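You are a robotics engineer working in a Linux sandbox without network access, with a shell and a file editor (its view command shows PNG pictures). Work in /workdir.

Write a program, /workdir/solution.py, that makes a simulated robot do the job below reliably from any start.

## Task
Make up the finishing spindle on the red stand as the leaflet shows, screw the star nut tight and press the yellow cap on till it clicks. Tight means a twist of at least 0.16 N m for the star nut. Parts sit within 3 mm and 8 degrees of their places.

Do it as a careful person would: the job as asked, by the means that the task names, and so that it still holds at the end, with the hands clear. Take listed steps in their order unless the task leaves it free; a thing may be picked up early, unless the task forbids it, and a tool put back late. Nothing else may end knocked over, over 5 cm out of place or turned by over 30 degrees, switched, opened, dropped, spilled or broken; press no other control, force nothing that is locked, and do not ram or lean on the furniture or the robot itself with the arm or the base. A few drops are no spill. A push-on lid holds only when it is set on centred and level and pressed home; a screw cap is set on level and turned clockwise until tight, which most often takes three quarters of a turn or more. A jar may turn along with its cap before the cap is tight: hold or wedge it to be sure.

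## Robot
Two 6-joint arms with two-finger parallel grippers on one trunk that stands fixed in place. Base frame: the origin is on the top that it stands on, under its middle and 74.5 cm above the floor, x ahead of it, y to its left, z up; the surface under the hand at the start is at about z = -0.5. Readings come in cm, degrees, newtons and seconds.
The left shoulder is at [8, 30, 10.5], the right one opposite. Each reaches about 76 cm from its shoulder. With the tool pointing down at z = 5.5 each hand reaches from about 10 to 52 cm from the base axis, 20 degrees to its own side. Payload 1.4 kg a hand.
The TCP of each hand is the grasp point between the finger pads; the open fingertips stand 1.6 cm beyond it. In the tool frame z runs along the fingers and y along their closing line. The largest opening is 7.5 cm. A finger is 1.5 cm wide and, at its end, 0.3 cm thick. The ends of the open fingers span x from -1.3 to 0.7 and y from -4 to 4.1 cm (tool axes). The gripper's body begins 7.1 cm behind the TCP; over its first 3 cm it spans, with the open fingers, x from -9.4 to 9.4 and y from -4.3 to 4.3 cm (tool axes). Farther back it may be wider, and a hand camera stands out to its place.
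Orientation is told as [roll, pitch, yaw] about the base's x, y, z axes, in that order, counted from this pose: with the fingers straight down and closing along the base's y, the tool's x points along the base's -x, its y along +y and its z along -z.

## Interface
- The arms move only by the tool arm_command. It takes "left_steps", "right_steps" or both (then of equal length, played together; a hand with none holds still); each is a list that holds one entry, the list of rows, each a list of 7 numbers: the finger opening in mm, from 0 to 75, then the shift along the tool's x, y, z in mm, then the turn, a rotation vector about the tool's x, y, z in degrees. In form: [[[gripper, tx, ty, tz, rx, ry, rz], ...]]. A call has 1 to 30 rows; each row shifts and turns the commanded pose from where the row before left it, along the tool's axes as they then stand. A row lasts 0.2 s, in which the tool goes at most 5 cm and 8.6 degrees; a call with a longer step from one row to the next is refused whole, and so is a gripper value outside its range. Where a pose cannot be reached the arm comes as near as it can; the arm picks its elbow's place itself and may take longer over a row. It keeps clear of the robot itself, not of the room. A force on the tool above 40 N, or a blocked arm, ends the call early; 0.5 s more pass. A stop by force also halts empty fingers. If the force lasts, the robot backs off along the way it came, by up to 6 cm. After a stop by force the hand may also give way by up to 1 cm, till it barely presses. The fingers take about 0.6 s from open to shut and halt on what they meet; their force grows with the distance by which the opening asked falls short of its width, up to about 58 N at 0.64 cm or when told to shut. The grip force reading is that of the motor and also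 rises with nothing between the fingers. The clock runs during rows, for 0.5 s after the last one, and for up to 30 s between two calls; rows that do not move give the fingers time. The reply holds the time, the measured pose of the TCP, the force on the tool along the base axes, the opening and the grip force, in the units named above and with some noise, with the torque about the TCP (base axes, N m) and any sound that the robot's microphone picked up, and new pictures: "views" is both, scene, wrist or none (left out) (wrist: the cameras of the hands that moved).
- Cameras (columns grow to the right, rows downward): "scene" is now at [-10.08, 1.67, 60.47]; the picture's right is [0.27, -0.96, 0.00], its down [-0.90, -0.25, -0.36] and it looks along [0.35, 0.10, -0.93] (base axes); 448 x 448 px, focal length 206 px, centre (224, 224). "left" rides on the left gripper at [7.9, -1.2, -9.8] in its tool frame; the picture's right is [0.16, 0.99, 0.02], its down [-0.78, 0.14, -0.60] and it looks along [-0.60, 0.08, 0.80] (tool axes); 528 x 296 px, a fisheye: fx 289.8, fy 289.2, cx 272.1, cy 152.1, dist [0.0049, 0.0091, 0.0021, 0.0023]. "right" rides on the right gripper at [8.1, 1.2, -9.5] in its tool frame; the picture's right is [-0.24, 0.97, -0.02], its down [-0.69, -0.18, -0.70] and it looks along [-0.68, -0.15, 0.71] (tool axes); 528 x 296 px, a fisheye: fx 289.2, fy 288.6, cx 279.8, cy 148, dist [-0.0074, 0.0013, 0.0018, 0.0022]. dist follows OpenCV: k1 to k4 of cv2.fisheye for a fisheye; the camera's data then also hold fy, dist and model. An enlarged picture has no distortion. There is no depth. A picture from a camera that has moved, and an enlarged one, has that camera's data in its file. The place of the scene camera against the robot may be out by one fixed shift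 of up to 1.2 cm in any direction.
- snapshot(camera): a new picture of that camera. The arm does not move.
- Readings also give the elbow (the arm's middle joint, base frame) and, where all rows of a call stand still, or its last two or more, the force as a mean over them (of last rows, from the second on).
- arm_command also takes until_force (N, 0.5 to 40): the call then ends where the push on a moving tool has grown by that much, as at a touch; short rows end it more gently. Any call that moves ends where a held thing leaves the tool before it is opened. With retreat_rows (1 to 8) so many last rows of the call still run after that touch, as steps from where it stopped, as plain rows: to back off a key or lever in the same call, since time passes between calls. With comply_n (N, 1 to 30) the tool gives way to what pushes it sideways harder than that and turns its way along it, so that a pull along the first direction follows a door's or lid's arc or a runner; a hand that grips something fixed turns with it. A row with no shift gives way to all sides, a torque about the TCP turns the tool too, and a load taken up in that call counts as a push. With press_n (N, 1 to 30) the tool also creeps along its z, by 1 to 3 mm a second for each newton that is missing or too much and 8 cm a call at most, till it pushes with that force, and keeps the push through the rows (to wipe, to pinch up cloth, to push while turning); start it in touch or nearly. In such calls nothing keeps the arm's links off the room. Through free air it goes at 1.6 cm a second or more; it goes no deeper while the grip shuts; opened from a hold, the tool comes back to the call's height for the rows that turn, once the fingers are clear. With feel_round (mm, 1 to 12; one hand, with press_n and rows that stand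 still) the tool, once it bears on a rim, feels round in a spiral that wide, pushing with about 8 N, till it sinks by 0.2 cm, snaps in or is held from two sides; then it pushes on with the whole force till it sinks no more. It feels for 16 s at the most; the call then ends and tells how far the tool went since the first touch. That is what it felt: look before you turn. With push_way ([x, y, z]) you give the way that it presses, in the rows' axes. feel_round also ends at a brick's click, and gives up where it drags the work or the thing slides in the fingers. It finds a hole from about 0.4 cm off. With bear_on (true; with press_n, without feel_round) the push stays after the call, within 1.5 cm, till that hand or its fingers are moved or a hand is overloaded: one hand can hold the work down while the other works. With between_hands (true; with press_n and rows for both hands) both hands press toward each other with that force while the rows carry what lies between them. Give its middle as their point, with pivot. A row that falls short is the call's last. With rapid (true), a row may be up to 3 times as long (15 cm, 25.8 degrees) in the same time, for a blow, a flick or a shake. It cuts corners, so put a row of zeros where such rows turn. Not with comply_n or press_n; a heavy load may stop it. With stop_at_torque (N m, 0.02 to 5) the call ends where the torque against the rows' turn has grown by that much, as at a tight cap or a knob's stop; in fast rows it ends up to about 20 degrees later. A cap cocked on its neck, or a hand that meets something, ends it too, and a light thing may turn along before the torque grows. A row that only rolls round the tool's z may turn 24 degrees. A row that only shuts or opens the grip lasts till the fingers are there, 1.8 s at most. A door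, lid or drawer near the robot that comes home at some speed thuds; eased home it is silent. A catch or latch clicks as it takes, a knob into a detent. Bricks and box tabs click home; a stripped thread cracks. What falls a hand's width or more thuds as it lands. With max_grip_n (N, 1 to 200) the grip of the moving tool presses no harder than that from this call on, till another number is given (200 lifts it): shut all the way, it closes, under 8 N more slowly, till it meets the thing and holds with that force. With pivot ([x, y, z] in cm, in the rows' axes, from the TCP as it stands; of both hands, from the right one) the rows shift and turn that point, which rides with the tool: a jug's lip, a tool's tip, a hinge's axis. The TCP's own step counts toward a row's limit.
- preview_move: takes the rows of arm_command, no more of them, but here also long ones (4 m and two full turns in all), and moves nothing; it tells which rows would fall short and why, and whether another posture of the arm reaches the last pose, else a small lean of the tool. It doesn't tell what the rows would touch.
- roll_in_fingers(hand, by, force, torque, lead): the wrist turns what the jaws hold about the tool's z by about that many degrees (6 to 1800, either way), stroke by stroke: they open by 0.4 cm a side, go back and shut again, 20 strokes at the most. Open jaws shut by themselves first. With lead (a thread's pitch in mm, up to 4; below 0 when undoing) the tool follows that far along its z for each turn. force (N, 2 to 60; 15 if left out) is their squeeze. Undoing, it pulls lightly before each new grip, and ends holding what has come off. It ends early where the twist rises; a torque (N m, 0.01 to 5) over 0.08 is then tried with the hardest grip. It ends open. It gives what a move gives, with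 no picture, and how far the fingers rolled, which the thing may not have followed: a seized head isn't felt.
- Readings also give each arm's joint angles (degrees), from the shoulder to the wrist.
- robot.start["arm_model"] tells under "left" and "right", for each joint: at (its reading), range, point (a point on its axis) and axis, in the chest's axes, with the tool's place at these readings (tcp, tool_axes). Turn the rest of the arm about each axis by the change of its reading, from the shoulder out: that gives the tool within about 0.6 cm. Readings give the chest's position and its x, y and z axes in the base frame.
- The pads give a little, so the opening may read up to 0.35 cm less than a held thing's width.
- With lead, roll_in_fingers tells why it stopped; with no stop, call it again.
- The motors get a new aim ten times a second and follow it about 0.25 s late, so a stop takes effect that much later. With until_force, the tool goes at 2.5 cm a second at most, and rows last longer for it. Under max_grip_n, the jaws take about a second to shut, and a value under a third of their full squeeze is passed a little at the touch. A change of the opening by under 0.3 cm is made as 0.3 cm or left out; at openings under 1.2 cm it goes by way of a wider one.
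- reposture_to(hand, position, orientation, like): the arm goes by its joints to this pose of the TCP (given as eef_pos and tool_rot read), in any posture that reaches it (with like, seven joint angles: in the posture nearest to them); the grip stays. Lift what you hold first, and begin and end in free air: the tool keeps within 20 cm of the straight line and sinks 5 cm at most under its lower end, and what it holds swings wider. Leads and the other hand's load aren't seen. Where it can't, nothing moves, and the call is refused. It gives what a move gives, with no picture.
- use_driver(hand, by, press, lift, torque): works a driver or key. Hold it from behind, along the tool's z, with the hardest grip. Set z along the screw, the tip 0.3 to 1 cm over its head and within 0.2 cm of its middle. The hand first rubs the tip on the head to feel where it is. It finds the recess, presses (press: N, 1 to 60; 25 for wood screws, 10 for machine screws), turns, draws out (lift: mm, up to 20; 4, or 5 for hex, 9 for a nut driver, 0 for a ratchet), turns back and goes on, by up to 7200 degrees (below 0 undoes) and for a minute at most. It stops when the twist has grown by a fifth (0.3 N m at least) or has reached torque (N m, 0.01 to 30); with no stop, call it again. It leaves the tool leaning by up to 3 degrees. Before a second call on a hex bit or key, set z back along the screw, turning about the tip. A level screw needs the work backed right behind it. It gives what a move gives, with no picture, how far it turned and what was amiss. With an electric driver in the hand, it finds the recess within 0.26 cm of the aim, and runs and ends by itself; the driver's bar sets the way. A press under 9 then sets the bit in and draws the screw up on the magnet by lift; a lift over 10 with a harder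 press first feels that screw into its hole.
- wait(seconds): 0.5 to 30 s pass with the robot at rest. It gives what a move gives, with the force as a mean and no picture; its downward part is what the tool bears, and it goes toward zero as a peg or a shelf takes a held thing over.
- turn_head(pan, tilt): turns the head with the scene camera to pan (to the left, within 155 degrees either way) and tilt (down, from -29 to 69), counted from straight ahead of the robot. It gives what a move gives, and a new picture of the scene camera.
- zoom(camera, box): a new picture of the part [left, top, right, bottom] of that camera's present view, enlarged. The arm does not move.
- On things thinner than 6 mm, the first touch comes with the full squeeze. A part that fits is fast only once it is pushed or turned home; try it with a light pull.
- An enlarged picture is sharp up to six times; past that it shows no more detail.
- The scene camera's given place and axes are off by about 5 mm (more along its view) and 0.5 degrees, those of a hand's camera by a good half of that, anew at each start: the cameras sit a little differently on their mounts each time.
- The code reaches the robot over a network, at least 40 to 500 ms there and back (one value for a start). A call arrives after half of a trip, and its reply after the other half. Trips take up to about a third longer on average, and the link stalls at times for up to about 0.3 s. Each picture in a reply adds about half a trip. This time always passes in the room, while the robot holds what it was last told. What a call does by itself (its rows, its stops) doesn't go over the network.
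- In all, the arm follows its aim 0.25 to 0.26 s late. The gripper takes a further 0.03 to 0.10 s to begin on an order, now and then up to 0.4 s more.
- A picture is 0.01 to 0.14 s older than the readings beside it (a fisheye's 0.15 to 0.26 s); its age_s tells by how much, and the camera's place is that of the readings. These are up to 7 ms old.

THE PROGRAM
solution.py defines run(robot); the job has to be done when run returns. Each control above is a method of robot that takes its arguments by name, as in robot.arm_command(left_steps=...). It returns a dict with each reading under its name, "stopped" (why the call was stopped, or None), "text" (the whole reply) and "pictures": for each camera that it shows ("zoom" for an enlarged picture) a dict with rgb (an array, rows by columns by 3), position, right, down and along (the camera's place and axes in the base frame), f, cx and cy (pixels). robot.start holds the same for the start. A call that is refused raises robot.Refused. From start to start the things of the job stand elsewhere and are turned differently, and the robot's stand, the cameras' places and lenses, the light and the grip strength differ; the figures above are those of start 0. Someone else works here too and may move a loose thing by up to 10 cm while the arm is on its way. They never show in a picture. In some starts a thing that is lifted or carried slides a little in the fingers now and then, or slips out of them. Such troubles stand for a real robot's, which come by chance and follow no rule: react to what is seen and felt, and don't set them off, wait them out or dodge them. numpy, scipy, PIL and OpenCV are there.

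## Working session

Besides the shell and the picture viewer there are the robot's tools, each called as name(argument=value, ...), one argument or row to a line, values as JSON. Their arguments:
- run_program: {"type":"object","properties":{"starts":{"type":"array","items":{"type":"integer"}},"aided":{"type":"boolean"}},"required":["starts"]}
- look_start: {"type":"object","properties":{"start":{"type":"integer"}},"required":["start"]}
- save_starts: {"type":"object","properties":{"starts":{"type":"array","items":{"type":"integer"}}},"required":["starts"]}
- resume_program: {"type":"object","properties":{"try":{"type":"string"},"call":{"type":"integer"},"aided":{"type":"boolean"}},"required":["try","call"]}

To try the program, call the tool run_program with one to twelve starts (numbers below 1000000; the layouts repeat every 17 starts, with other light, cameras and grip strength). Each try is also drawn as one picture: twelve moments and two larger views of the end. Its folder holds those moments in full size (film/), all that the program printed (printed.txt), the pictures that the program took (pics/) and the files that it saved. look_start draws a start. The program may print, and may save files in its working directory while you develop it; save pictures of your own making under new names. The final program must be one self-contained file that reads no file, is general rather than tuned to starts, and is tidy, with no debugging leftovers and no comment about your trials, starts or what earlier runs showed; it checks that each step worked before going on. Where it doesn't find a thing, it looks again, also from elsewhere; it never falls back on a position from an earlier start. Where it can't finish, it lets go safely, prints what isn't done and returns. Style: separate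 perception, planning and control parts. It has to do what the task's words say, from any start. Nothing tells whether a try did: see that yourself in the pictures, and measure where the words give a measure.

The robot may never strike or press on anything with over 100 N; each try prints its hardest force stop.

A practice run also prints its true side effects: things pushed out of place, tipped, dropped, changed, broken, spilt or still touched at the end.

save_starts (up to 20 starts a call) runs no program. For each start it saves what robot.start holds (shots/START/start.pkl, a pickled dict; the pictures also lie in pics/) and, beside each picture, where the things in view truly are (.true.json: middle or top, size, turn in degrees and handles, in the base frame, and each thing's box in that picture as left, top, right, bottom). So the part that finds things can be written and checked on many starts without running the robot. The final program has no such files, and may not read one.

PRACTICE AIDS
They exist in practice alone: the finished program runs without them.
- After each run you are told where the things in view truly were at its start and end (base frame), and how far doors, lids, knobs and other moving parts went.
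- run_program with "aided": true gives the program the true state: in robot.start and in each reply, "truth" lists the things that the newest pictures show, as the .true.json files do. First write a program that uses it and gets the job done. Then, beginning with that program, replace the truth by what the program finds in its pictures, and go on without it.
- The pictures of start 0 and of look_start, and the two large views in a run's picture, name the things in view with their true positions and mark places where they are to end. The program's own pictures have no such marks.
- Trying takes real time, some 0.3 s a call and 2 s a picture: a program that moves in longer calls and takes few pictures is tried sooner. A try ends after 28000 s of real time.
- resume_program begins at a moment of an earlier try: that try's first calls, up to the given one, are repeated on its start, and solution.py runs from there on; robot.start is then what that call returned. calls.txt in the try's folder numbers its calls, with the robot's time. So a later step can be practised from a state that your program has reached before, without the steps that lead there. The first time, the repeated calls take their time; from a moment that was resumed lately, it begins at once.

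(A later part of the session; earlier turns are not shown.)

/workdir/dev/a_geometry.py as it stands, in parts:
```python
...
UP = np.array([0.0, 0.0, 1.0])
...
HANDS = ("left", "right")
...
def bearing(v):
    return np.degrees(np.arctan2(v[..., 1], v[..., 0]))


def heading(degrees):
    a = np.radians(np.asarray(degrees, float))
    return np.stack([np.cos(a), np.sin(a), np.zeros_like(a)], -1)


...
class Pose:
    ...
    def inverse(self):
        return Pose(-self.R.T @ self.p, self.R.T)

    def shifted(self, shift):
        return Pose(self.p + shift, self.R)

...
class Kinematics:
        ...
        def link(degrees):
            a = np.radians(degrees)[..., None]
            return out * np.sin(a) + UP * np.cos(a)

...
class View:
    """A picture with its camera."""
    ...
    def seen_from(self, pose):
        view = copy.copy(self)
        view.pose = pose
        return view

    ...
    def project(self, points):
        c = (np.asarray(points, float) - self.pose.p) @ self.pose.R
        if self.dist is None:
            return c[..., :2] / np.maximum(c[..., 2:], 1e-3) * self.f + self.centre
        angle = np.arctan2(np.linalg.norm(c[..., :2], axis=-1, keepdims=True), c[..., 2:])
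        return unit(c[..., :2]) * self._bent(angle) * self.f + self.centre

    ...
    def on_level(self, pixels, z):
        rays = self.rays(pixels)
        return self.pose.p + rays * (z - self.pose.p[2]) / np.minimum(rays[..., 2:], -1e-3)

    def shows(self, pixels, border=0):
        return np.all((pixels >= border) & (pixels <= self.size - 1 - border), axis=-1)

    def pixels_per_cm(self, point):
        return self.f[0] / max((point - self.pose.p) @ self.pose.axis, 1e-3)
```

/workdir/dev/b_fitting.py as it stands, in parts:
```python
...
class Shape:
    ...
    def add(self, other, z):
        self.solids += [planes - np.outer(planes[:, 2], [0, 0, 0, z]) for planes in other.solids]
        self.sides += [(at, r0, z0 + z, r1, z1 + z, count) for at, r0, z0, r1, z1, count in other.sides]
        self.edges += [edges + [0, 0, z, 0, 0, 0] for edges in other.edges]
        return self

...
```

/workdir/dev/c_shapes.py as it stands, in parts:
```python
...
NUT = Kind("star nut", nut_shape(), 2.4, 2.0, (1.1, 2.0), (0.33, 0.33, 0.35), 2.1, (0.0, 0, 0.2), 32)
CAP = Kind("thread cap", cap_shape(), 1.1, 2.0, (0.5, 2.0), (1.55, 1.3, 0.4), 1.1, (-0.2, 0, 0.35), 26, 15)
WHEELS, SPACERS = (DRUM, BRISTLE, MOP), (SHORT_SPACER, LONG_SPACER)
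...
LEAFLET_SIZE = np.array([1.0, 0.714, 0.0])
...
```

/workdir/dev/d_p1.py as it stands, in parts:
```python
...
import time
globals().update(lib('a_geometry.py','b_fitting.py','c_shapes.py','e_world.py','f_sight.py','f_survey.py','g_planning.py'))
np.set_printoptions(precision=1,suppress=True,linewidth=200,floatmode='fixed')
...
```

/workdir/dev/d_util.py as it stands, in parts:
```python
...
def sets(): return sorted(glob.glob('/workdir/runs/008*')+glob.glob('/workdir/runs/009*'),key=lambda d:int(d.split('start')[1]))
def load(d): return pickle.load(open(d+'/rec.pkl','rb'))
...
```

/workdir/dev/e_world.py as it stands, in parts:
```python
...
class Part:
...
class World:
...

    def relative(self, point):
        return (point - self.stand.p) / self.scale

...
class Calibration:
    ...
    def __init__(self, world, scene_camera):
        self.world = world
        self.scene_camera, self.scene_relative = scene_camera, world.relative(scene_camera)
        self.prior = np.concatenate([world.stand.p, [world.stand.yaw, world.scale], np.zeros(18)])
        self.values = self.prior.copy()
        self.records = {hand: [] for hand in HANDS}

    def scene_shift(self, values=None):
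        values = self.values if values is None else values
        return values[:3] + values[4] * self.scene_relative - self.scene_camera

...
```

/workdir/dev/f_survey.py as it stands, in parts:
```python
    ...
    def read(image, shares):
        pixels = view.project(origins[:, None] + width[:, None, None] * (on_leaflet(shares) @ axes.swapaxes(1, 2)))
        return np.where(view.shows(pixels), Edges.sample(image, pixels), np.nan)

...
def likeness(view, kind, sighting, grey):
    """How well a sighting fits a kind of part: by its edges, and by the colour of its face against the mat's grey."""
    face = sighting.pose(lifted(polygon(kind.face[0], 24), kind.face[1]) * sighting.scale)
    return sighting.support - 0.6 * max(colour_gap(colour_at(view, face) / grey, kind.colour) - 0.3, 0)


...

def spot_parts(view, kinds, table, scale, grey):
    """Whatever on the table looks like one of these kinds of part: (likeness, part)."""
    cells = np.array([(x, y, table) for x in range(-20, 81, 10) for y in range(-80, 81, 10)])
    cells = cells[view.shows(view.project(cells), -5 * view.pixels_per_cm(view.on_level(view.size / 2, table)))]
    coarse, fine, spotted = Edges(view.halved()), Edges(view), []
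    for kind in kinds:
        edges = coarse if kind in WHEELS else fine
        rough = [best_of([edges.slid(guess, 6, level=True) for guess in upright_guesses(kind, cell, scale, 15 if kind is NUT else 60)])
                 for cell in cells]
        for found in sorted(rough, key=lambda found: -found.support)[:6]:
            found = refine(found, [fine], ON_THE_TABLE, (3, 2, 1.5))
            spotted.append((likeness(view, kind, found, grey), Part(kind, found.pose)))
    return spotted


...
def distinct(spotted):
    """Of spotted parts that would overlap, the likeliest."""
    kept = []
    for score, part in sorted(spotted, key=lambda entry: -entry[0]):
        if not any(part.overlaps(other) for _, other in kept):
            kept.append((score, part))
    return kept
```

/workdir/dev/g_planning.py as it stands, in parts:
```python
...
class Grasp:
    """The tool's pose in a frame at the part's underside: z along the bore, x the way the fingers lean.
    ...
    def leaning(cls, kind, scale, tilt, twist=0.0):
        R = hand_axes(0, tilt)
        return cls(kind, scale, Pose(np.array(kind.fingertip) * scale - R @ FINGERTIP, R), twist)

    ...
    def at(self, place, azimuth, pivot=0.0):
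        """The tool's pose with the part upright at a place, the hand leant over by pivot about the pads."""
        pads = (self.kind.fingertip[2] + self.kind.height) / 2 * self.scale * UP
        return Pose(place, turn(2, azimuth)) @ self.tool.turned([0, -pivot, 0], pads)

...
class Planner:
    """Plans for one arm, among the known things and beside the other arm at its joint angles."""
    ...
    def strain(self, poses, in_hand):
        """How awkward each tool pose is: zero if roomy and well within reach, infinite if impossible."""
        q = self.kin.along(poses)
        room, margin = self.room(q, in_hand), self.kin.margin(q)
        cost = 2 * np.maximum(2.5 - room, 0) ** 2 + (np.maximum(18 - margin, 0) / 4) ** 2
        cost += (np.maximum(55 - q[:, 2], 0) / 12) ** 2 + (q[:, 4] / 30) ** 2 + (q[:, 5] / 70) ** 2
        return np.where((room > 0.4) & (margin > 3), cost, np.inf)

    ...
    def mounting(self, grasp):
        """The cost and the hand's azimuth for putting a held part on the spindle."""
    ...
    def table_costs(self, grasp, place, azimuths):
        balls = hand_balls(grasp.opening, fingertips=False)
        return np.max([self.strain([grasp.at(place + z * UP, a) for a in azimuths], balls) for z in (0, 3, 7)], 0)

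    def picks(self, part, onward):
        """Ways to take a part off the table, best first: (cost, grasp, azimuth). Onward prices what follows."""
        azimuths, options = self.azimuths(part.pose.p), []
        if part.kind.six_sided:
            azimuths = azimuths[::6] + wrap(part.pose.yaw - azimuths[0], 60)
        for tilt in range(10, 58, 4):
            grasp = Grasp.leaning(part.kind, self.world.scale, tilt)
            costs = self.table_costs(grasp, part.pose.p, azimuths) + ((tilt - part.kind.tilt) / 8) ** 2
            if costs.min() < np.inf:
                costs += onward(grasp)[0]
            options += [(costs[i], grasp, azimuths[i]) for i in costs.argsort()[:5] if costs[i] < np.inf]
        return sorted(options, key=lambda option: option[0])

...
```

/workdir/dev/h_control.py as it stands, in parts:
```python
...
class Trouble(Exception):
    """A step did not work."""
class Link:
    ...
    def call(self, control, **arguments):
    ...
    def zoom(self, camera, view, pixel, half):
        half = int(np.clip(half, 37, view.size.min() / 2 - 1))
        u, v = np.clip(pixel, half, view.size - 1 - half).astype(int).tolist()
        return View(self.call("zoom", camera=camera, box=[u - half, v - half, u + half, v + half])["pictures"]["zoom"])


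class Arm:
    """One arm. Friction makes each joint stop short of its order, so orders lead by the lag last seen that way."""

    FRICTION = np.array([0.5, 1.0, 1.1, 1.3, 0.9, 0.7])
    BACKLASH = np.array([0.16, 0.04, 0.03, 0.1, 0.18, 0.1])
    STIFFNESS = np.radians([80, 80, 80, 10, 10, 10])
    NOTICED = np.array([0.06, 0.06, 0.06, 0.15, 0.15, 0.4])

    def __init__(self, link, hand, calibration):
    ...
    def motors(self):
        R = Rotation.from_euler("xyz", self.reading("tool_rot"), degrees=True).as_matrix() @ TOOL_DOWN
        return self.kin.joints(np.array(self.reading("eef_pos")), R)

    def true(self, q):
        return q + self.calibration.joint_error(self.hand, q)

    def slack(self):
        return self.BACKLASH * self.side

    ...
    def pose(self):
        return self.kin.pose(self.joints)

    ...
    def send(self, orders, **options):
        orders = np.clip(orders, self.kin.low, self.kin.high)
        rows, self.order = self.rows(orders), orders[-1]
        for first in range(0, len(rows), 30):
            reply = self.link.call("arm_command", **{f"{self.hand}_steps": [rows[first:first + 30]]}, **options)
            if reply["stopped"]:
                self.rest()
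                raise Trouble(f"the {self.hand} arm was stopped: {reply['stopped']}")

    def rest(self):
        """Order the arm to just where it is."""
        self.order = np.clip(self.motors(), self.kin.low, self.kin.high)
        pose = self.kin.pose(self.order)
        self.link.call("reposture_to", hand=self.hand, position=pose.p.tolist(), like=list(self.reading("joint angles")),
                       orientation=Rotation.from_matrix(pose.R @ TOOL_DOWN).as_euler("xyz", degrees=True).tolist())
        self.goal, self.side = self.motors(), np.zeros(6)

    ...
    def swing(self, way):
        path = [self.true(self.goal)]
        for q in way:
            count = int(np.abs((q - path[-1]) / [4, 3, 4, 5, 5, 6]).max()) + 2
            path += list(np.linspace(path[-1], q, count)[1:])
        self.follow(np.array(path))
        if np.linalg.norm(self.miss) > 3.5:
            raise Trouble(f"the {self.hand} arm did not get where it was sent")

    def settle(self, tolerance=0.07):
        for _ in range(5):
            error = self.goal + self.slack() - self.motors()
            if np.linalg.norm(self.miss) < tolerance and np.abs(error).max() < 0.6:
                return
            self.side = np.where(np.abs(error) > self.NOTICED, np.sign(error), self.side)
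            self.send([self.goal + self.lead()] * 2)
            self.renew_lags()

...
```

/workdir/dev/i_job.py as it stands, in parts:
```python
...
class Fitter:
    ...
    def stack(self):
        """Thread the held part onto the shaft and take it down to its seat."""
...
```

View /workdir/start0/pics/000_scene.png

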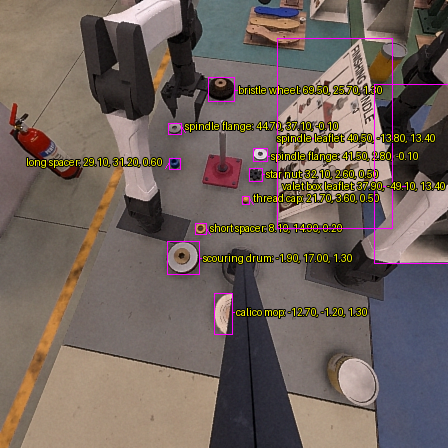

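```bash
cd /workdir/dev && cat > d_r.py <<'E'
from d_util import *
import json
np.set_printoptions(precision=1,suppress=True,linewidth=220)
N=('flange','spacer','drum','bristle','mop','nut','thread cap')
S=pickle.load(open('s1.pkl','rb'))
for d in sets():
    D=load(d);T=[t for t in D['truth'] if any(n in t['name'] for n in N)]
    s=int(d.split('start')[1]);print(s,s%17,'stand',S[d][0][:2],' '.join('%s(%.0f,%.0f)'%(t['name'].replace('spindle ','')[:2],*t['centre'][:2]) for t in T))
tl=set()
for f in glob.glob('/workdir/shots/*/pics/*.true.json')+glob.glob('/workdir/shots/*/*.true.json'):
    j=json.load(open(f));j=j if isinstance(j,list) else j.get('things',j)
    for t in j:
        if any(n in t['name'] for n in N): tl.add((t['name'],round(t['tilt'])))
print(sorted(tl))
r=load(sets()[0])['rec']
for x in r:
    if x['tag'] in('head','start'): print(x['tag'],x['pic']['position'],x['pic']['along'])
E
python d_r.py
```

```text
0 0 stand [31.6 13.6] fl(45,37) sc(-2,17) sh(8,15) br(70,26) lo(29,31) ca(-13,-1) fl(42,3) st(32,3) th(22,4)
1 1 stand [24.1 -3.8] fl(47,22) sc(20,-25) sh(15,22) br(26,-49) lo(12,-8) ca(19,37) fl(33,-22) st(36,20) th(29,11)
2 2 stand [ 25.7 -20.6] fl(27,-1) sc(16,-50) sh(25,-39) br(37,-52) lo(20,14) ca(39,20) fl(21,-10) st(40,-12) th(12,-1)
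3 3 stand [25.6 10.9] fl(14,12) sc(15,-8) sh(37,22) br(14,55) lo(25,27) ca(30,-32) fl(31,-9) st(33,-1) th(32,38)
4 4 stand [ 24.7 -18.9] fl(38,-10) sc(37,-48) sh(12,-50) br(28,18) lo(36,-18) ca(17,-62) fl(36,-35) st(15,8) th(27,-2)
5 5 stand [ 25.4 -12.5] fl(29,16) sc(17,-18) sh(38,3) br(39,-48) lo(30,-27) ca(29,32) fl(10,-9) st(42,-21) th(8,10)
6 6 stand [ 22.8 -10.5] fl(22,-0) sc(11,15) sh(33,31) br(44,-55) lo(30,12) ca(48,-33) fl(38,-14) st(30,22) th(43,-20)
7 7 stand [27.4 12.1] fl(28,23) sc(8,-14) sh(26,-3) br(33,54) lo(31,37) ca(32,-14) fl(36,1) st(17,3) th(23,35)
8 8 stand [26.3 -7.5] fl(29,11) sc(30,-55) sh(13,-24) br(24,37) lo(16,5) ca(32,-36) fl(31,-23) st(33,1) th(12,12)
9 9 stand [26.3 -3.2] fl(20,-14) sc(47,-50) sh(10,-1) br(30,23) lo(38,1) ca(32,-36) fl(17,-26) st(24,11) th(24,6)
11 11 stand [24.7 -4.1] fl(37,16) sc(26,-27) sh(11,-18) br(39,37) lo(30,39) ca(23,-44) fl(36,-11) st(25,25) th(14,2)
12 12 stand [26.2 -3.5] fl(20,-19) sc(39,-23) sh(25,10) br(37,47) lo(36,3) ca(44,-41) fl(26,-33) st(15,22) th(31,8)
13 13 stand [ 20.4 -16.9] fl(7,12) sc(30,-30) sh(24,-6) br(33,29) lo(28,-3) ca(5,-50) fl(27,-54) st(25,8) th(7,-8)
14 14 stand [ 25.7 -11.3] fl(22,10) sc(19,-25) sh(15,-4) br(35,40) lo(39,4) ca(26,-57) fl(36,-25) st(35,24) th(12,-15)
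15 15 stand [24.8 -3.5] fl(33,-20) sc(19,-28) sh(44,-40) br(25,31) lo(2,16) ca(28,-52) fl(29,-13) st(33,52) th(34,22)
16 16 stand [ 28.4 -18.6] fl(40,1) sc(26,-46) sh(38,-18) br(34,30) lo(18,-43) ca(21,-65) fl(29,-6) st(45,6) th(21,3)
1002 16 stand [ 27.3 -20.6] fl(40,1) sc(26,-46) sh(38,-18) br(34,30) ca(21,-65) fl(29,-6) st(45,6)
1003 0 stand [29.9 12.3] fl(45,37) sc(-2,17) sh(8,15) br(70,26) lo(29,31) ca(-13,-1) fl(42,3) st(32,3) th(22,4)
5006 8 stand [25.6 -7.9] fl(29,11) sc(30,-55) sh(13,-24) br(24,37) lo(16,5) ca(32,-36) fl(31,-23) st(33,1) th(12,12)
123456 2 stand [ 25.4 -19.6] fl(27,-1) sc(16,-50) sh(25,-39) br(37,-52) lo(20,14) ca(39,20) fl(21,-10) st(40,-12) th(12,-1)
[('bristle wheel', 0), ('calico mop', 0), ('long spacer', 0), ('scouring drum', 0), ('short spacer', 0), ('spindle flange', 0), ('star nut', 0), ('thread cap', 0)]
start [-10.1   1.7  60.5] [ 0.3  0.1 -0.9]
head [-8.  -5.3 64.4] [ 0.6 -0.4 -0.7]
head [-8.   5.3 64.4] [ 0.6  0.4 -0.7]
head [-9.8  0.  60.5] [ 0.4  0.  -0.9]
head [-8.8  0.  61.2] [ 0.5  0.  -0.9]
head [-8.8  0.  61.2] [ 0.5  0.  -0.9]
```

```bash
cd /workdir && grep -h "out of reach" runs/*/log.txt | head -3 | cut -c1-600; grep -h "heard" runs/*/log.txt | sort | uniq | head -8 | cut -c1-300; tail -40 runs/018_start6/log.txt | cut -c1-200
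```

```text
down t 58.5 [ 9.73 16.06  4.62] F [0.8 0.6 4. ] M [-0.23  0.02  0.03] g 6.95 0.0 err [-0.08 -0.05  0.25] lag [ 0.49  1.89  1.31 -2.55  0.68 -0.05] +++-0+  right hand out of reach, approached as far as the arm can: row 2 (row 2: the arm would meet the robot's body; short by 0.3 cm and 0.0 degrees)
open t 36.5 [ 24.96 -10.17  16.07] F [4.3 1.6 5.4] M [-0.07  0.02  0.05] g 6.55 0.0 err [-0.22 -0.09 -0.  ] lag [ 0.41 -0.64  1.05 -1.74  0.66  0.68]  heard: thud
open t 37.6 [ 25.21 -10.15  17.02] F [3.4 2.9 3.5] M [-0.15  0.08  0.07] g 6.65 0.0 err [0.29 0.27 0.37] lag [ 0.2  -0.76  0.86 -1.43  0.61  0.77] +-+-++  heard: thud
out t 272.6 [ 26.74 -10.23  29.08] F [-1.9 -2.9 -6.4] M [ 0.16 -0.13 -0.16] g 6.18 0.0 err [0.53 0.26 0.57] lag [-0.4   0.1   0.54  1.07 -1.44 -1.32] -+-+--  heard: thud
out t 84.9 [ 24.88 -10.23  28.82] F [-4.1  1.7 -6.9] M [ 0.06 -0.09 -0.15] g 6.22 0.0 err [0.32 0.42 0.56] lag [-0.76  0.16  0.45  1.34 -1.32 -0.84] -+-+--  heard: thud
  l swing #291 t471 [21.89 33.2  30.24] miss [-0.85  0.25  0.24] g 6.95 lag [ 0.27 -0.23  0.82  1.1   0.6   0.72] +-++-+
      T [24.5, -11.6, 18.3] 149.0 0 [17.9, 18.7]
===== star nut
CHECKPOINT 292
[(np.float64(0.7), 38, -18, 'left'), (np.float64(1.0), 38, 42, 'right')] 0.1
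(np.float64(0.016352148217554423), np.float64(-66.69131510600918)) (np.float64(0.14135214821755443), 0.0, np.float64(0.5))
  l swing #294 t475 [26.75 22.24  7.97] miss [ 0.26 -0.21 -0.26] g 6.04 lag [-0.46  0.35  1.24 -1.71  0.33 -0.98] -++-+-
    sight 23 #295 off [ 0.11 -0.33 -0.1 ] lean [ 0.12 -0.49] yaw 100.6 (-1.4) sup 0.79
    cal [ 24.04 -11.87  -0.17   4.01] 0.995 [-0.98 -0.37 -1.19  1.66 -1.04 -5.43  0.64  0.43  0.08]
  l move #296 t478 [28.62 21.31  3.23] miss [-0.19 -0.1  -0.32] g 6.04 lag [-0.55 -0.79  1.04 -1.62 -0.04  0.87] --+--+
    sight 24 #297 off [ 0.11 -0.22  0.02] lean [ 0.22 -0.13] yaw 100.5 (-0.1) sup 0.78
    cal [ 24.05 -11.88  -0.19   3.98] 0.995 [-0.97 -0.39 -1.18  1.61 -1.04 -5.42  0.67  0.47  0.07]
  l move #298 t480 [28.96 20.91  2.37] miss [ 0.04 -0.28  0.11] g 6.04 lag [-0.49  0.32  1.21 -1.5  -0.79 -0.94] -++---
  l settle #303 t485 [28.87 21.2   2.24] miss [-0.05  0.01 -0.02] g 6.04 lag [-0.43  0.45 -1.23  1.02  0.78 -0.05] -+-++-
  l move #304 t486 [29.09 21.09  1.73] miss [ 0.18 -0.1   0.17] g 6.04 lag [-0.61  0.15  1.26 -1.42  0.45  0.04] 0++-+0
  l grip #305 t488 [28.94 21.12  1.58] miss [ 0.02 -0.07  0.02] g 4.05 lag [-0.51  0.33  0.84 -1.28  0.51  0.11] 0++-+0
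    < 306 arm_command stopped in row 5 (left hand): the held thing left the tool; the commanded pose is now the measured one
Traceback (most recent call last):
  File "solution.py", line 1322, in run
    f.pick(p,g,az)
    ~~~~~~^^^^^^^^
  File "solution.py", line 1197, in pick
    arm.move(grasp.at(seen.pose.p + 3 * UP, azimuth), 1.0)
    ~~~~~~~~^^^^^^^^^^^^^^^^^^^^^^^^^^^^^^^^^^^^^^^^^^^^^^
  File "solution.py", line 1263, in w
    def w(*a,**k): return fn(orig,*a,**k)
                          ~~^^^^^^^^^^^^^
  File "solution.py", line 1277, in _
    r=o(s,*a,**k);show(s,_n);return r
  File "solution.py", line 1066, in move
    self.follow(self.kin.along(self.aim.steps_to(target, speed, 3 * speed)), **options)
    ~~~~~~~~~~~^^^^^^^^^^^^^^^^^^^^^^^^^^^^^^^^^^^^^^^^^^^^^^^^^^^^^^^^^^^^^^^^^^^^^^^^
  File "solution.py", line 1057, in follow
    self.send(orders + orders[-1:] * 2)
    ~~~~~~~~~^^^^^^^^^^^^^^^^^^^^^^^^^^
  File "solution.py", line 1034, in send
    raise Trouble(f"the {self.hand} arm was stopped: {reply['stopped']}")
<run_path>.Trouble: the left arm was stopped: stopped in row 5 (left hand): the held thing left the tool; the commanded pose is now the measured one

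CHECKPOINT 307
```

```bash
cd /workdir/dev && python - <<'E'
import re
def sub(f,a,b,n=1):
    s=open(f).read();assert a in s,(f,a);open(f,'w').write(s.replace(a,b,n))
sub('e_world.py','''    def relative(self, point):''','''    def behind_leaflet(self, point, eye):
        a, b = self.leaflet.pose.inverse()([point, eye]) / self.leaflet.scale
        x, y, _ = a + (b - a) * a[2] / (a[2] - b[2])
        return a[2] * b[2] < 0 and abs(x) < 0.5 and 0 < y < LEAFLET_SIZE[1]

    def relative(self, point):''')
sub('e_world.py','''        self.world = world
        self.scene_camera, self''','''        self.world = world
        self.begin(scene_camera)

    def begin(self, scene_camera):
        """Start out from the stand as the scene camera saw it from this place."""
        world = self.world
        self.scene_camera, self''')
sub('f_survey.py','''    cells = np.array([(x, y, table) for x in range(-20, 81, 10) for y in range(-80, 81, 10)])
    cells = cells[view.shows(view.project(cells), -5 * view.pixels_per_cm(view.on_level(view.size / 2, table)))]
    coarse''','''    coarse''')
sub('f_survey.py','''def spot_parts(view, kinds, table, scale, grey):
    """Whatever on the table looks like one of these kinds of part: (likeness, part)."""''','''def grid(middle, count, step=10.0):
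    steps = (np.arange(count) - (count - 1) / 2) * step
    return middle + np.array([(x, y, 0) for x in steps for y in steps])


def spot_parts(view, kinds, cells, scale, grey):
    """Whatever looks like one of these kinds of part, around a grid of places on the table: (likeness, part)."""''')
sub('f_survey.py','''            spotted.append((likeness(view, kind, found, grey), Part(kind, found.pose)))''','''            if view.shows(view.project(found.pose.p), kind.radius * view.pixels_per_cm(found.pose.p) / 2):
                spotted.append((likeness(view, kind, found, grey), Part(kind, found.pose)))''')
sub('f_survey.py','''    """Of spotted parts that would overlap, the likeliest."""
    kept = []
    for score, part in sorted(spotted, key=lambda entry: -entry[0]):''','''    """Of spotted parts that would overlap, the likeliest. Wheels come first, since a hub looks like a flange."""
    kept = []
    for score, part in sorted(spotted, key=lambda entry: -entry[0] - (entry[1].kind in WHEELS and entry[0] > 0.4)):''')
sub('h_control.py','''class Arm:''','''class Head:
    """The scene camera. Its views are placed as the calibration has it, once there is one."""

    TILT = 62

    def __init__(self, link):
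        self.link, self.calibration, self.pan, self.whole = link, None, None, None

    def placed(self, view):
        return view.seen_from(view.pose.shifted(self.calibration.scene_shift())) if self.calibration else view

    def face(self, pan):
        if pan != self.pan:
            self.whole = View(self.link.call("turn_head", pan=float(pan), tilt=self.TILT)["pictures"]["scene"])
            self.pan = pan
        return self.placed(self.whole)

    def look(self, points, margin, pan=None):
        """An enlarged picture of some points with a margin (cm) around them."""
        middle = np.mean(points, 0)
        if pan is None:
            pan = 45 * np.fix(bearing(middle + [10, 0, 0]) / 55)
        view = self.face(pan)
        pixels = view.project(points)
        low, high = pixels.min(0), pixels.max(0)
        half = (high - low).max() / 2 + margin * view.pixels_per_cm(middle)
        return self.placed(self.link.zoom("scene", view, (low + high) / 2, half))


class Arm:''')
sub('h_control.py','''            if reply["stopped"]:
                self.rest()
                raise Trouble(f"the {self.hand} arm was stopped: {reply['stopped']}")''','''            if reply["stopped"] or "out of reach" in reply["text"]:
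                self.rest()
                raise Trouble(f"the {self.hand} arm did not finish a move: {reply['stopped'] or 'out of reach'}")''')
sub('h_control.py','''            count = int(np.abs((q - path[-1]) / [4, 3, 4, 5, 5, 6]).max()) + 2
            path += list(np.linspace(path[-1], q, count)[1:])''','''            shares = np.linspace(0, 1, int(np.abs((q - path[-1]) / [4, 3, 4, 5, 5, 6]).max()) + 4)[1:, None]
            path += list(path[-1] + (q - path[-1]) * (shares - np.sin(2 * np.pi * shares) / 10))''')
sub('h_control.py','''    def settle(self, tolerance=0.07):
        for _ in range(5):
            error = self.goal + self.slack() - self.motors()
            if np.linalg.norm(self.miss) < tolerance and np.abs(error).max() < 0.6:''','''    def settle(self, tolerance):
        for _ in range(8):
            error = self.goal + self.slack() - self.motors()
            if np.linalg.norm(self.miss * [1, 1, 0.5]) < tolerance and np.abs(error).max() < 1:''')
sub('g_planning.py','''        return np.max([self.strain([grasp.at(place + z * UP, a) for a in azimuths], balls) for z in (0, 3, 7)], 0)''','''        *low, over, behind = (self.strain([grasp.at(place + z * UP - back * heading(a), a) for a in azimuths], balls)
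                              for z, back in [(0, 0), (3, 0), (6.5, 0), (6.5, 5)])
        return np.max([*low, np.minimum(over, behind + 2)], 0)''')
sub('g_planning.py','''    def picks(self, part, onward):
        """Ways to take a part off the table, best first: (cost, grasp, azimuth). Onward prices what follows."""''','''    def picks(self, part, to_mount=True):
        """Ways to take a part off the table, to mount it or just to move it, best first: (cost, grasp, azimuth)."""''')
sub('g_planning.py','''        for tilt in range(10, 58, 4):''','''        for tilt in range(10 if to_mount else -26, 58, 4):''')
sub('g_planning.py','''            costs = self.table_costs(grasp, part.pose.p, azimuths) + ((tilt - part.kind.tilt) / 8) ** 2
            if costs.min() < np.inf:
                costs += onward(grasp)[0]''','''            costs = self.table_costs(grasp, part.pose.p, azimuths)
            if not to_mount:
                costs += ((tilt - 20) / 16) ** 2
            elif costs.min() < np.inf:
                costs += ((tilt - part.kind.tilt) / 8) ** 2 + self.mounting(grasp)[0]''')
E
cat > d_p3.py <<'E'
from d_p1 import *
for d in sets()[:16]:
    w=world(d);out=[]
    for k in K:
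        H=HANDS[:1 if d.endswith('start0') else 2]
        o,o2=([(c,g,az,p,h) for p in w.loose if p.kind is k for h in H for pl in [Planner(w,h,None,p)] for c,g,az in pl.picks(p,m)[:1]] for m in (True,False))
        a,b=(min(x,key=lambda x:x[0]) if x else None for x in (o,o2))
        f=lambda a:'%s%.0f/t%.0f'%(a[4][0].upper(),a[0],a[1].tilt) if a else 'NONE'
        out.append(k.name[:2]+':'+f(a)+('['+f(b)+']' if not a or a[0]>12 else ''))
        if b: w.loose.remove((a or b)[3])
        w.stack.append(k)
    print(d.split('start')[1],*out)
E
python d_p3.py
```

```text
0 fl:L7/t38 sc:L8/t34 sh:L9/t30 br:L6/t50 lo:L3/t34 ca:L16/t54[L15/t54] fl:L4/t34 st:NONE[NONE] th:L1/t30
1 fl:L5/t38 sc:L3/t38 sh:R4/t38 br:R2/t38 lo:L3/t38 ca:L25/t30[L4/t6] fl:R0/t34 st:L0/t34 th:L1/t34
2 fl:R14/t42[L0/t18] sc:R16/t46[R0/t18] sh:R13/t42[R0/t18] br:R10/t46 lo:R4/t42 ca:R5/t46 fl:R11/t42 st:R4/t38 th:R3/t38
3 fl:R6/t38 sc:R4/t42 sh:L5/t34 br:L5/t38 lo:L4/t34 ca:R2/t42 fl:L3/t38 st:R1/t38 th:L1/t34
4 fl:L12/t46[R0/t18] sc:R11/t46 sh:R11/t42 br:L8/t50 lo:L9/t46 ca:R7/t46 fl:R0/t38 st:R2/t38 th:R3/t38
5 fl:L5/t38 sc:L3/t42 sh:L3/t38 br:R4/t38 lo:R3/t34 ca:L3/t42 fl:L0/t38 st:R1/t34 th:R1/t30
6 fl:L5/t38 sc:R6/t42 sh:L3/t38 br:R3/t42 lo:L3/t38 ca:R2/t42 fl:L2/t42 st:L1/t38 th:R3/t38
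7 fl:L10/t38 sc:L7/t42 sh:R3/t38 br:L4/t42 lo:L2/t38 ca:L2/t42 fl:R1/t38 st:R1/t38 th:L3/t34
8 fl:L6/t38 sc:R4/t38 sh:L12/t34[L9/t34] br:L5/t38 lo:L3/t38 ca:R1/t38 fl:R0/t34 st:L9/t42 th:R1/t34
9 fl:R7/t34 sc:R3/t38 sh:R5/t38 br:L3/t38 lo:L4/t34 ca:R1/t38 fl:L2/t34 st:L0/t34 th:L8/t42
11 fl:L5/t38 sc:R5/t38 sh:L5/t42 br:L2/t38 lo:L3/t38 ca:R3/t38 fl:R4/t34 st:L2/t34 th:L2/t34
12 fl:L5/t38 sc:R3/t38 sh:L4/t34 br:L2/t38 lo:L6/t38 ca:R1/t38 fl:R1/t34 st:R3/t34 th:L2/t34
13 fl:L9/t42 sc:L22/t42[R0/t18] sh:L5/t42 br:L4/t46 lo:L3/t42 ca:R9/t46 fl:R1/t38 st:R2/t38 th:R6/t38
14 fl:L5/t38 sc:L3/t38 sh:L4/t38 br:L2/t38 lo:L3/t38 ca:R1/t38 fl:R0/t34 st:L1/t34 th:L2/t34
15 fl:R7/t38 sc:L3/t42 sh:R3/t38 br:R8/t50 lo:R4/t42 ca:R1/t38 fl:R4/t38 st:L0/t34 th:L1/t34
16 fl:R9/t38 sc:R7/t42 sh:NONE[R3/t6] br:L7/t50 lo:R4/t34 ca:R2/t42 fl:R4/t38 st:R0/t34 th:R1/t34
```

```bash
cd /workdir/dev && cat > d_p4.py <<'E'
from d_p1 import *
for d in (sets()[0],sets()[17]):
  w=world(d);p=[p for p in w.loose if p.kind is NUT][0];w.loose=[q for q in w.loose if q.kind in (NUT,CAP)]
  print(w.stand.p,p.pose.p,p.pose.yaw,w.leaflet.pose.p)
  for st in (K[:7],[]):
    w.stack=st;pl=Planner(w,'left',None,p);az=np.arange(-130,80,10);print('   ',' '.join('%4d'%a for a in az))
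    for t in range(-22,56,8):
        g=Grasp.leaning(NUT,w.scale,t);c=pl.table_costs(g,p.pose.p,az);print('%3d'%t,' '.join('%4.0f'%a if a<99 else '   .' for a in c))
E
python d_p4.py
```

```text
[31.6 13.6 -0.5] [32.1  2.6 -0.5] -118.00000000000001 [40.2 -4.1 -0.5]
    -130 -120 -110 -100  -90  -80  -70  -60  -50  -40  -30  -20  -10    0   10   20   30   40   50   60   70
-22    .    .    .    .    .    .    .    .    .    .    .    .    .    .    .    .    .    .    .    .    .
-14    .    .    .    .    .    .    .    .    .    .    .    .    .    .    .    .    .    .    .    .    .
 -6    .    .    .    .    .    .    .    .    .    .    .   14   15    .    .    .    .    .    .    .    .
  2    .    .    .    .    .    .    .    .    .    .    8    6    9    .    .    .    .    .    .    .    .
 10    .    .    .    .    .    .    .    .    .    .    6    .    .    .    .    .    .    .    .    .    .
 18    .    .    .    .    .    .    .    .    .    .    .    .    .    .    .    .    .    .    .    .    .
 26    .    .    .    .    .    .    .    .    .    .    .    .    .    .    .    .    .    .    .    .    .
 34    .    .    .    .    .    .    .    .    .    .    .    .    .    .    .    .    .    .    .    .    .
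 42    .    .    .    .    .    .    .    .    .    .    .    .    .    .    .    .    .    .    .    .    .
 50    .    .    .    .    .    .    .    .    .    .    .    .    .    .    .    .    .    .    .    .    .
    -130 -120 -110 -100  -90  -80  -70  -60  -50  -40  -30  -20  -10    0   10   20   30   40   50   60   70
-22    .    .    .    .    .    .    .    .    .    .    .    .    .    .    .    .    .    .    .    .    .
-14    .    .    .    .    .    .    .    .    .    .    .    .    .    .    .    .    .    .    .    .    .
 -6    .    .    .    .    .    .    .    .    .    .    .    5    6    .    .    .    .    .    .    .    .
  2    3    5    9    .    .    .    .    6    6    5    2    2    4    6    7    7    8    8    8    .    .
 10    2    2    .    .    .    .    .    5    0    1    1    1    3    4    5    5    5    6    6    9   21
 18    3    2   10    .    .    .    .    3    1    1    2    2    2    3    3    4    4    4    5   16    .
 26    4    4    5    .    .    .    .    2    2    2    2    2    3    3    3    3    4    4    .    .    .
 34    6    5    7    .    .    .    8    3    3    3    3    3    4    4    5    5    5    .    .    .    .
 42   12    .    .    .    .    .    .    .    .    5    5    5    6    6    7    7    9    .    .    .    .
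 50    .    .    .    .    .    .    .    .    .    .    .    .    .    .    .    .    .    .    .    .    .
[29.9 12.3 -0.5] [32.1  2.6 -0.5] -118.00000000000001 [38.5 -5.5 -0.5]
    -130 -120 -110 -100  -90  -80  -70  -60  -50  -40  -30  -20  -10    0   10   20   30   40   50   60   70
-22    .    .    .    .    .    .    .    .    .    .    .    .    .    .    .    .    .    .    .    .    .
-14    .    .    .    .    .    .    .    .    .    .    .    .    .    .    .    .    .    .    .    .    .
 -6    .    .    .    .    .    .    .    .    .    .    .    .    .    .    .    .    .    .    .    .    .
  2    .    .    .    .    .    .    .    .    .    .    .    .    .    .    .    .    .    .    .    .    .
 10    .    .    .    .    .    .    .    .    .    .    .    .    .    .    .    .    .    .    .    .    .
 18    .    .    .    .    .    .    .    .    .    .    .    .    .    .    .    .    .    .    .    .    .
 26    .    .    .    .    .    .    .    .    .    .    .    .    .    .    .    .    .    .    .    .    .
 34    .    .    .    .    .    .    .    .    .    .    .    .    .    .    .    .    .    .    .    .    .
 42    .    .    .    .    .    .    .    .    .    .    .    .    .    .    .    .    .    .    .    .    .
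 50    .    .    .    .    .    .    .    .    .    .    .    .    .    .    .    .    .    .    .    .    .
    -130 -120 -110 -100  -90  -80  -70  -60  -50  -40  -30  -20  -10    0   10   20   30   40   50   60   70
-22    .    .    .    .    .    .    .    .    .    .    .    .    .    .    .    .    .    .    .    .    .
-14    .    .    .    .    .    .    .    .    .    .    .    .    .    .    .    .    .    .    .    .    .
 -6    6    9    .    .    .    .    .    .    .    8    5    8    .    .    .    .    .    .    .    .    .
  2    3    2    4    .    .    .    .    .    .    2    3    6    8    8    8    8    8    8    9    9    .
 10    3    3    3    .    .    .    .    .    7    2    3    4    5    5    5    6    6    6    7   10    .
 18    4    3    3    8    .    .    .    .    2    2    2    3    3    4    4    4    4    5    5   12    .
 26    5    4    4    4    .    .    .    6    2    2    2    3    3    3    4    4    5    5   11    .    .
 34    6    6    8    .    .    .    .    .    .    3    4    4    4    5    5    6    6    9    .    .    .
 42    9    .    .    .    .    .    .    .    .    .    5    6    6    7    8    8    9    .    .    .    .
 50    .    .    .    .    .    .    .    .    .    .    .    .    .    .    .    .    .    .    .    .    .
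```

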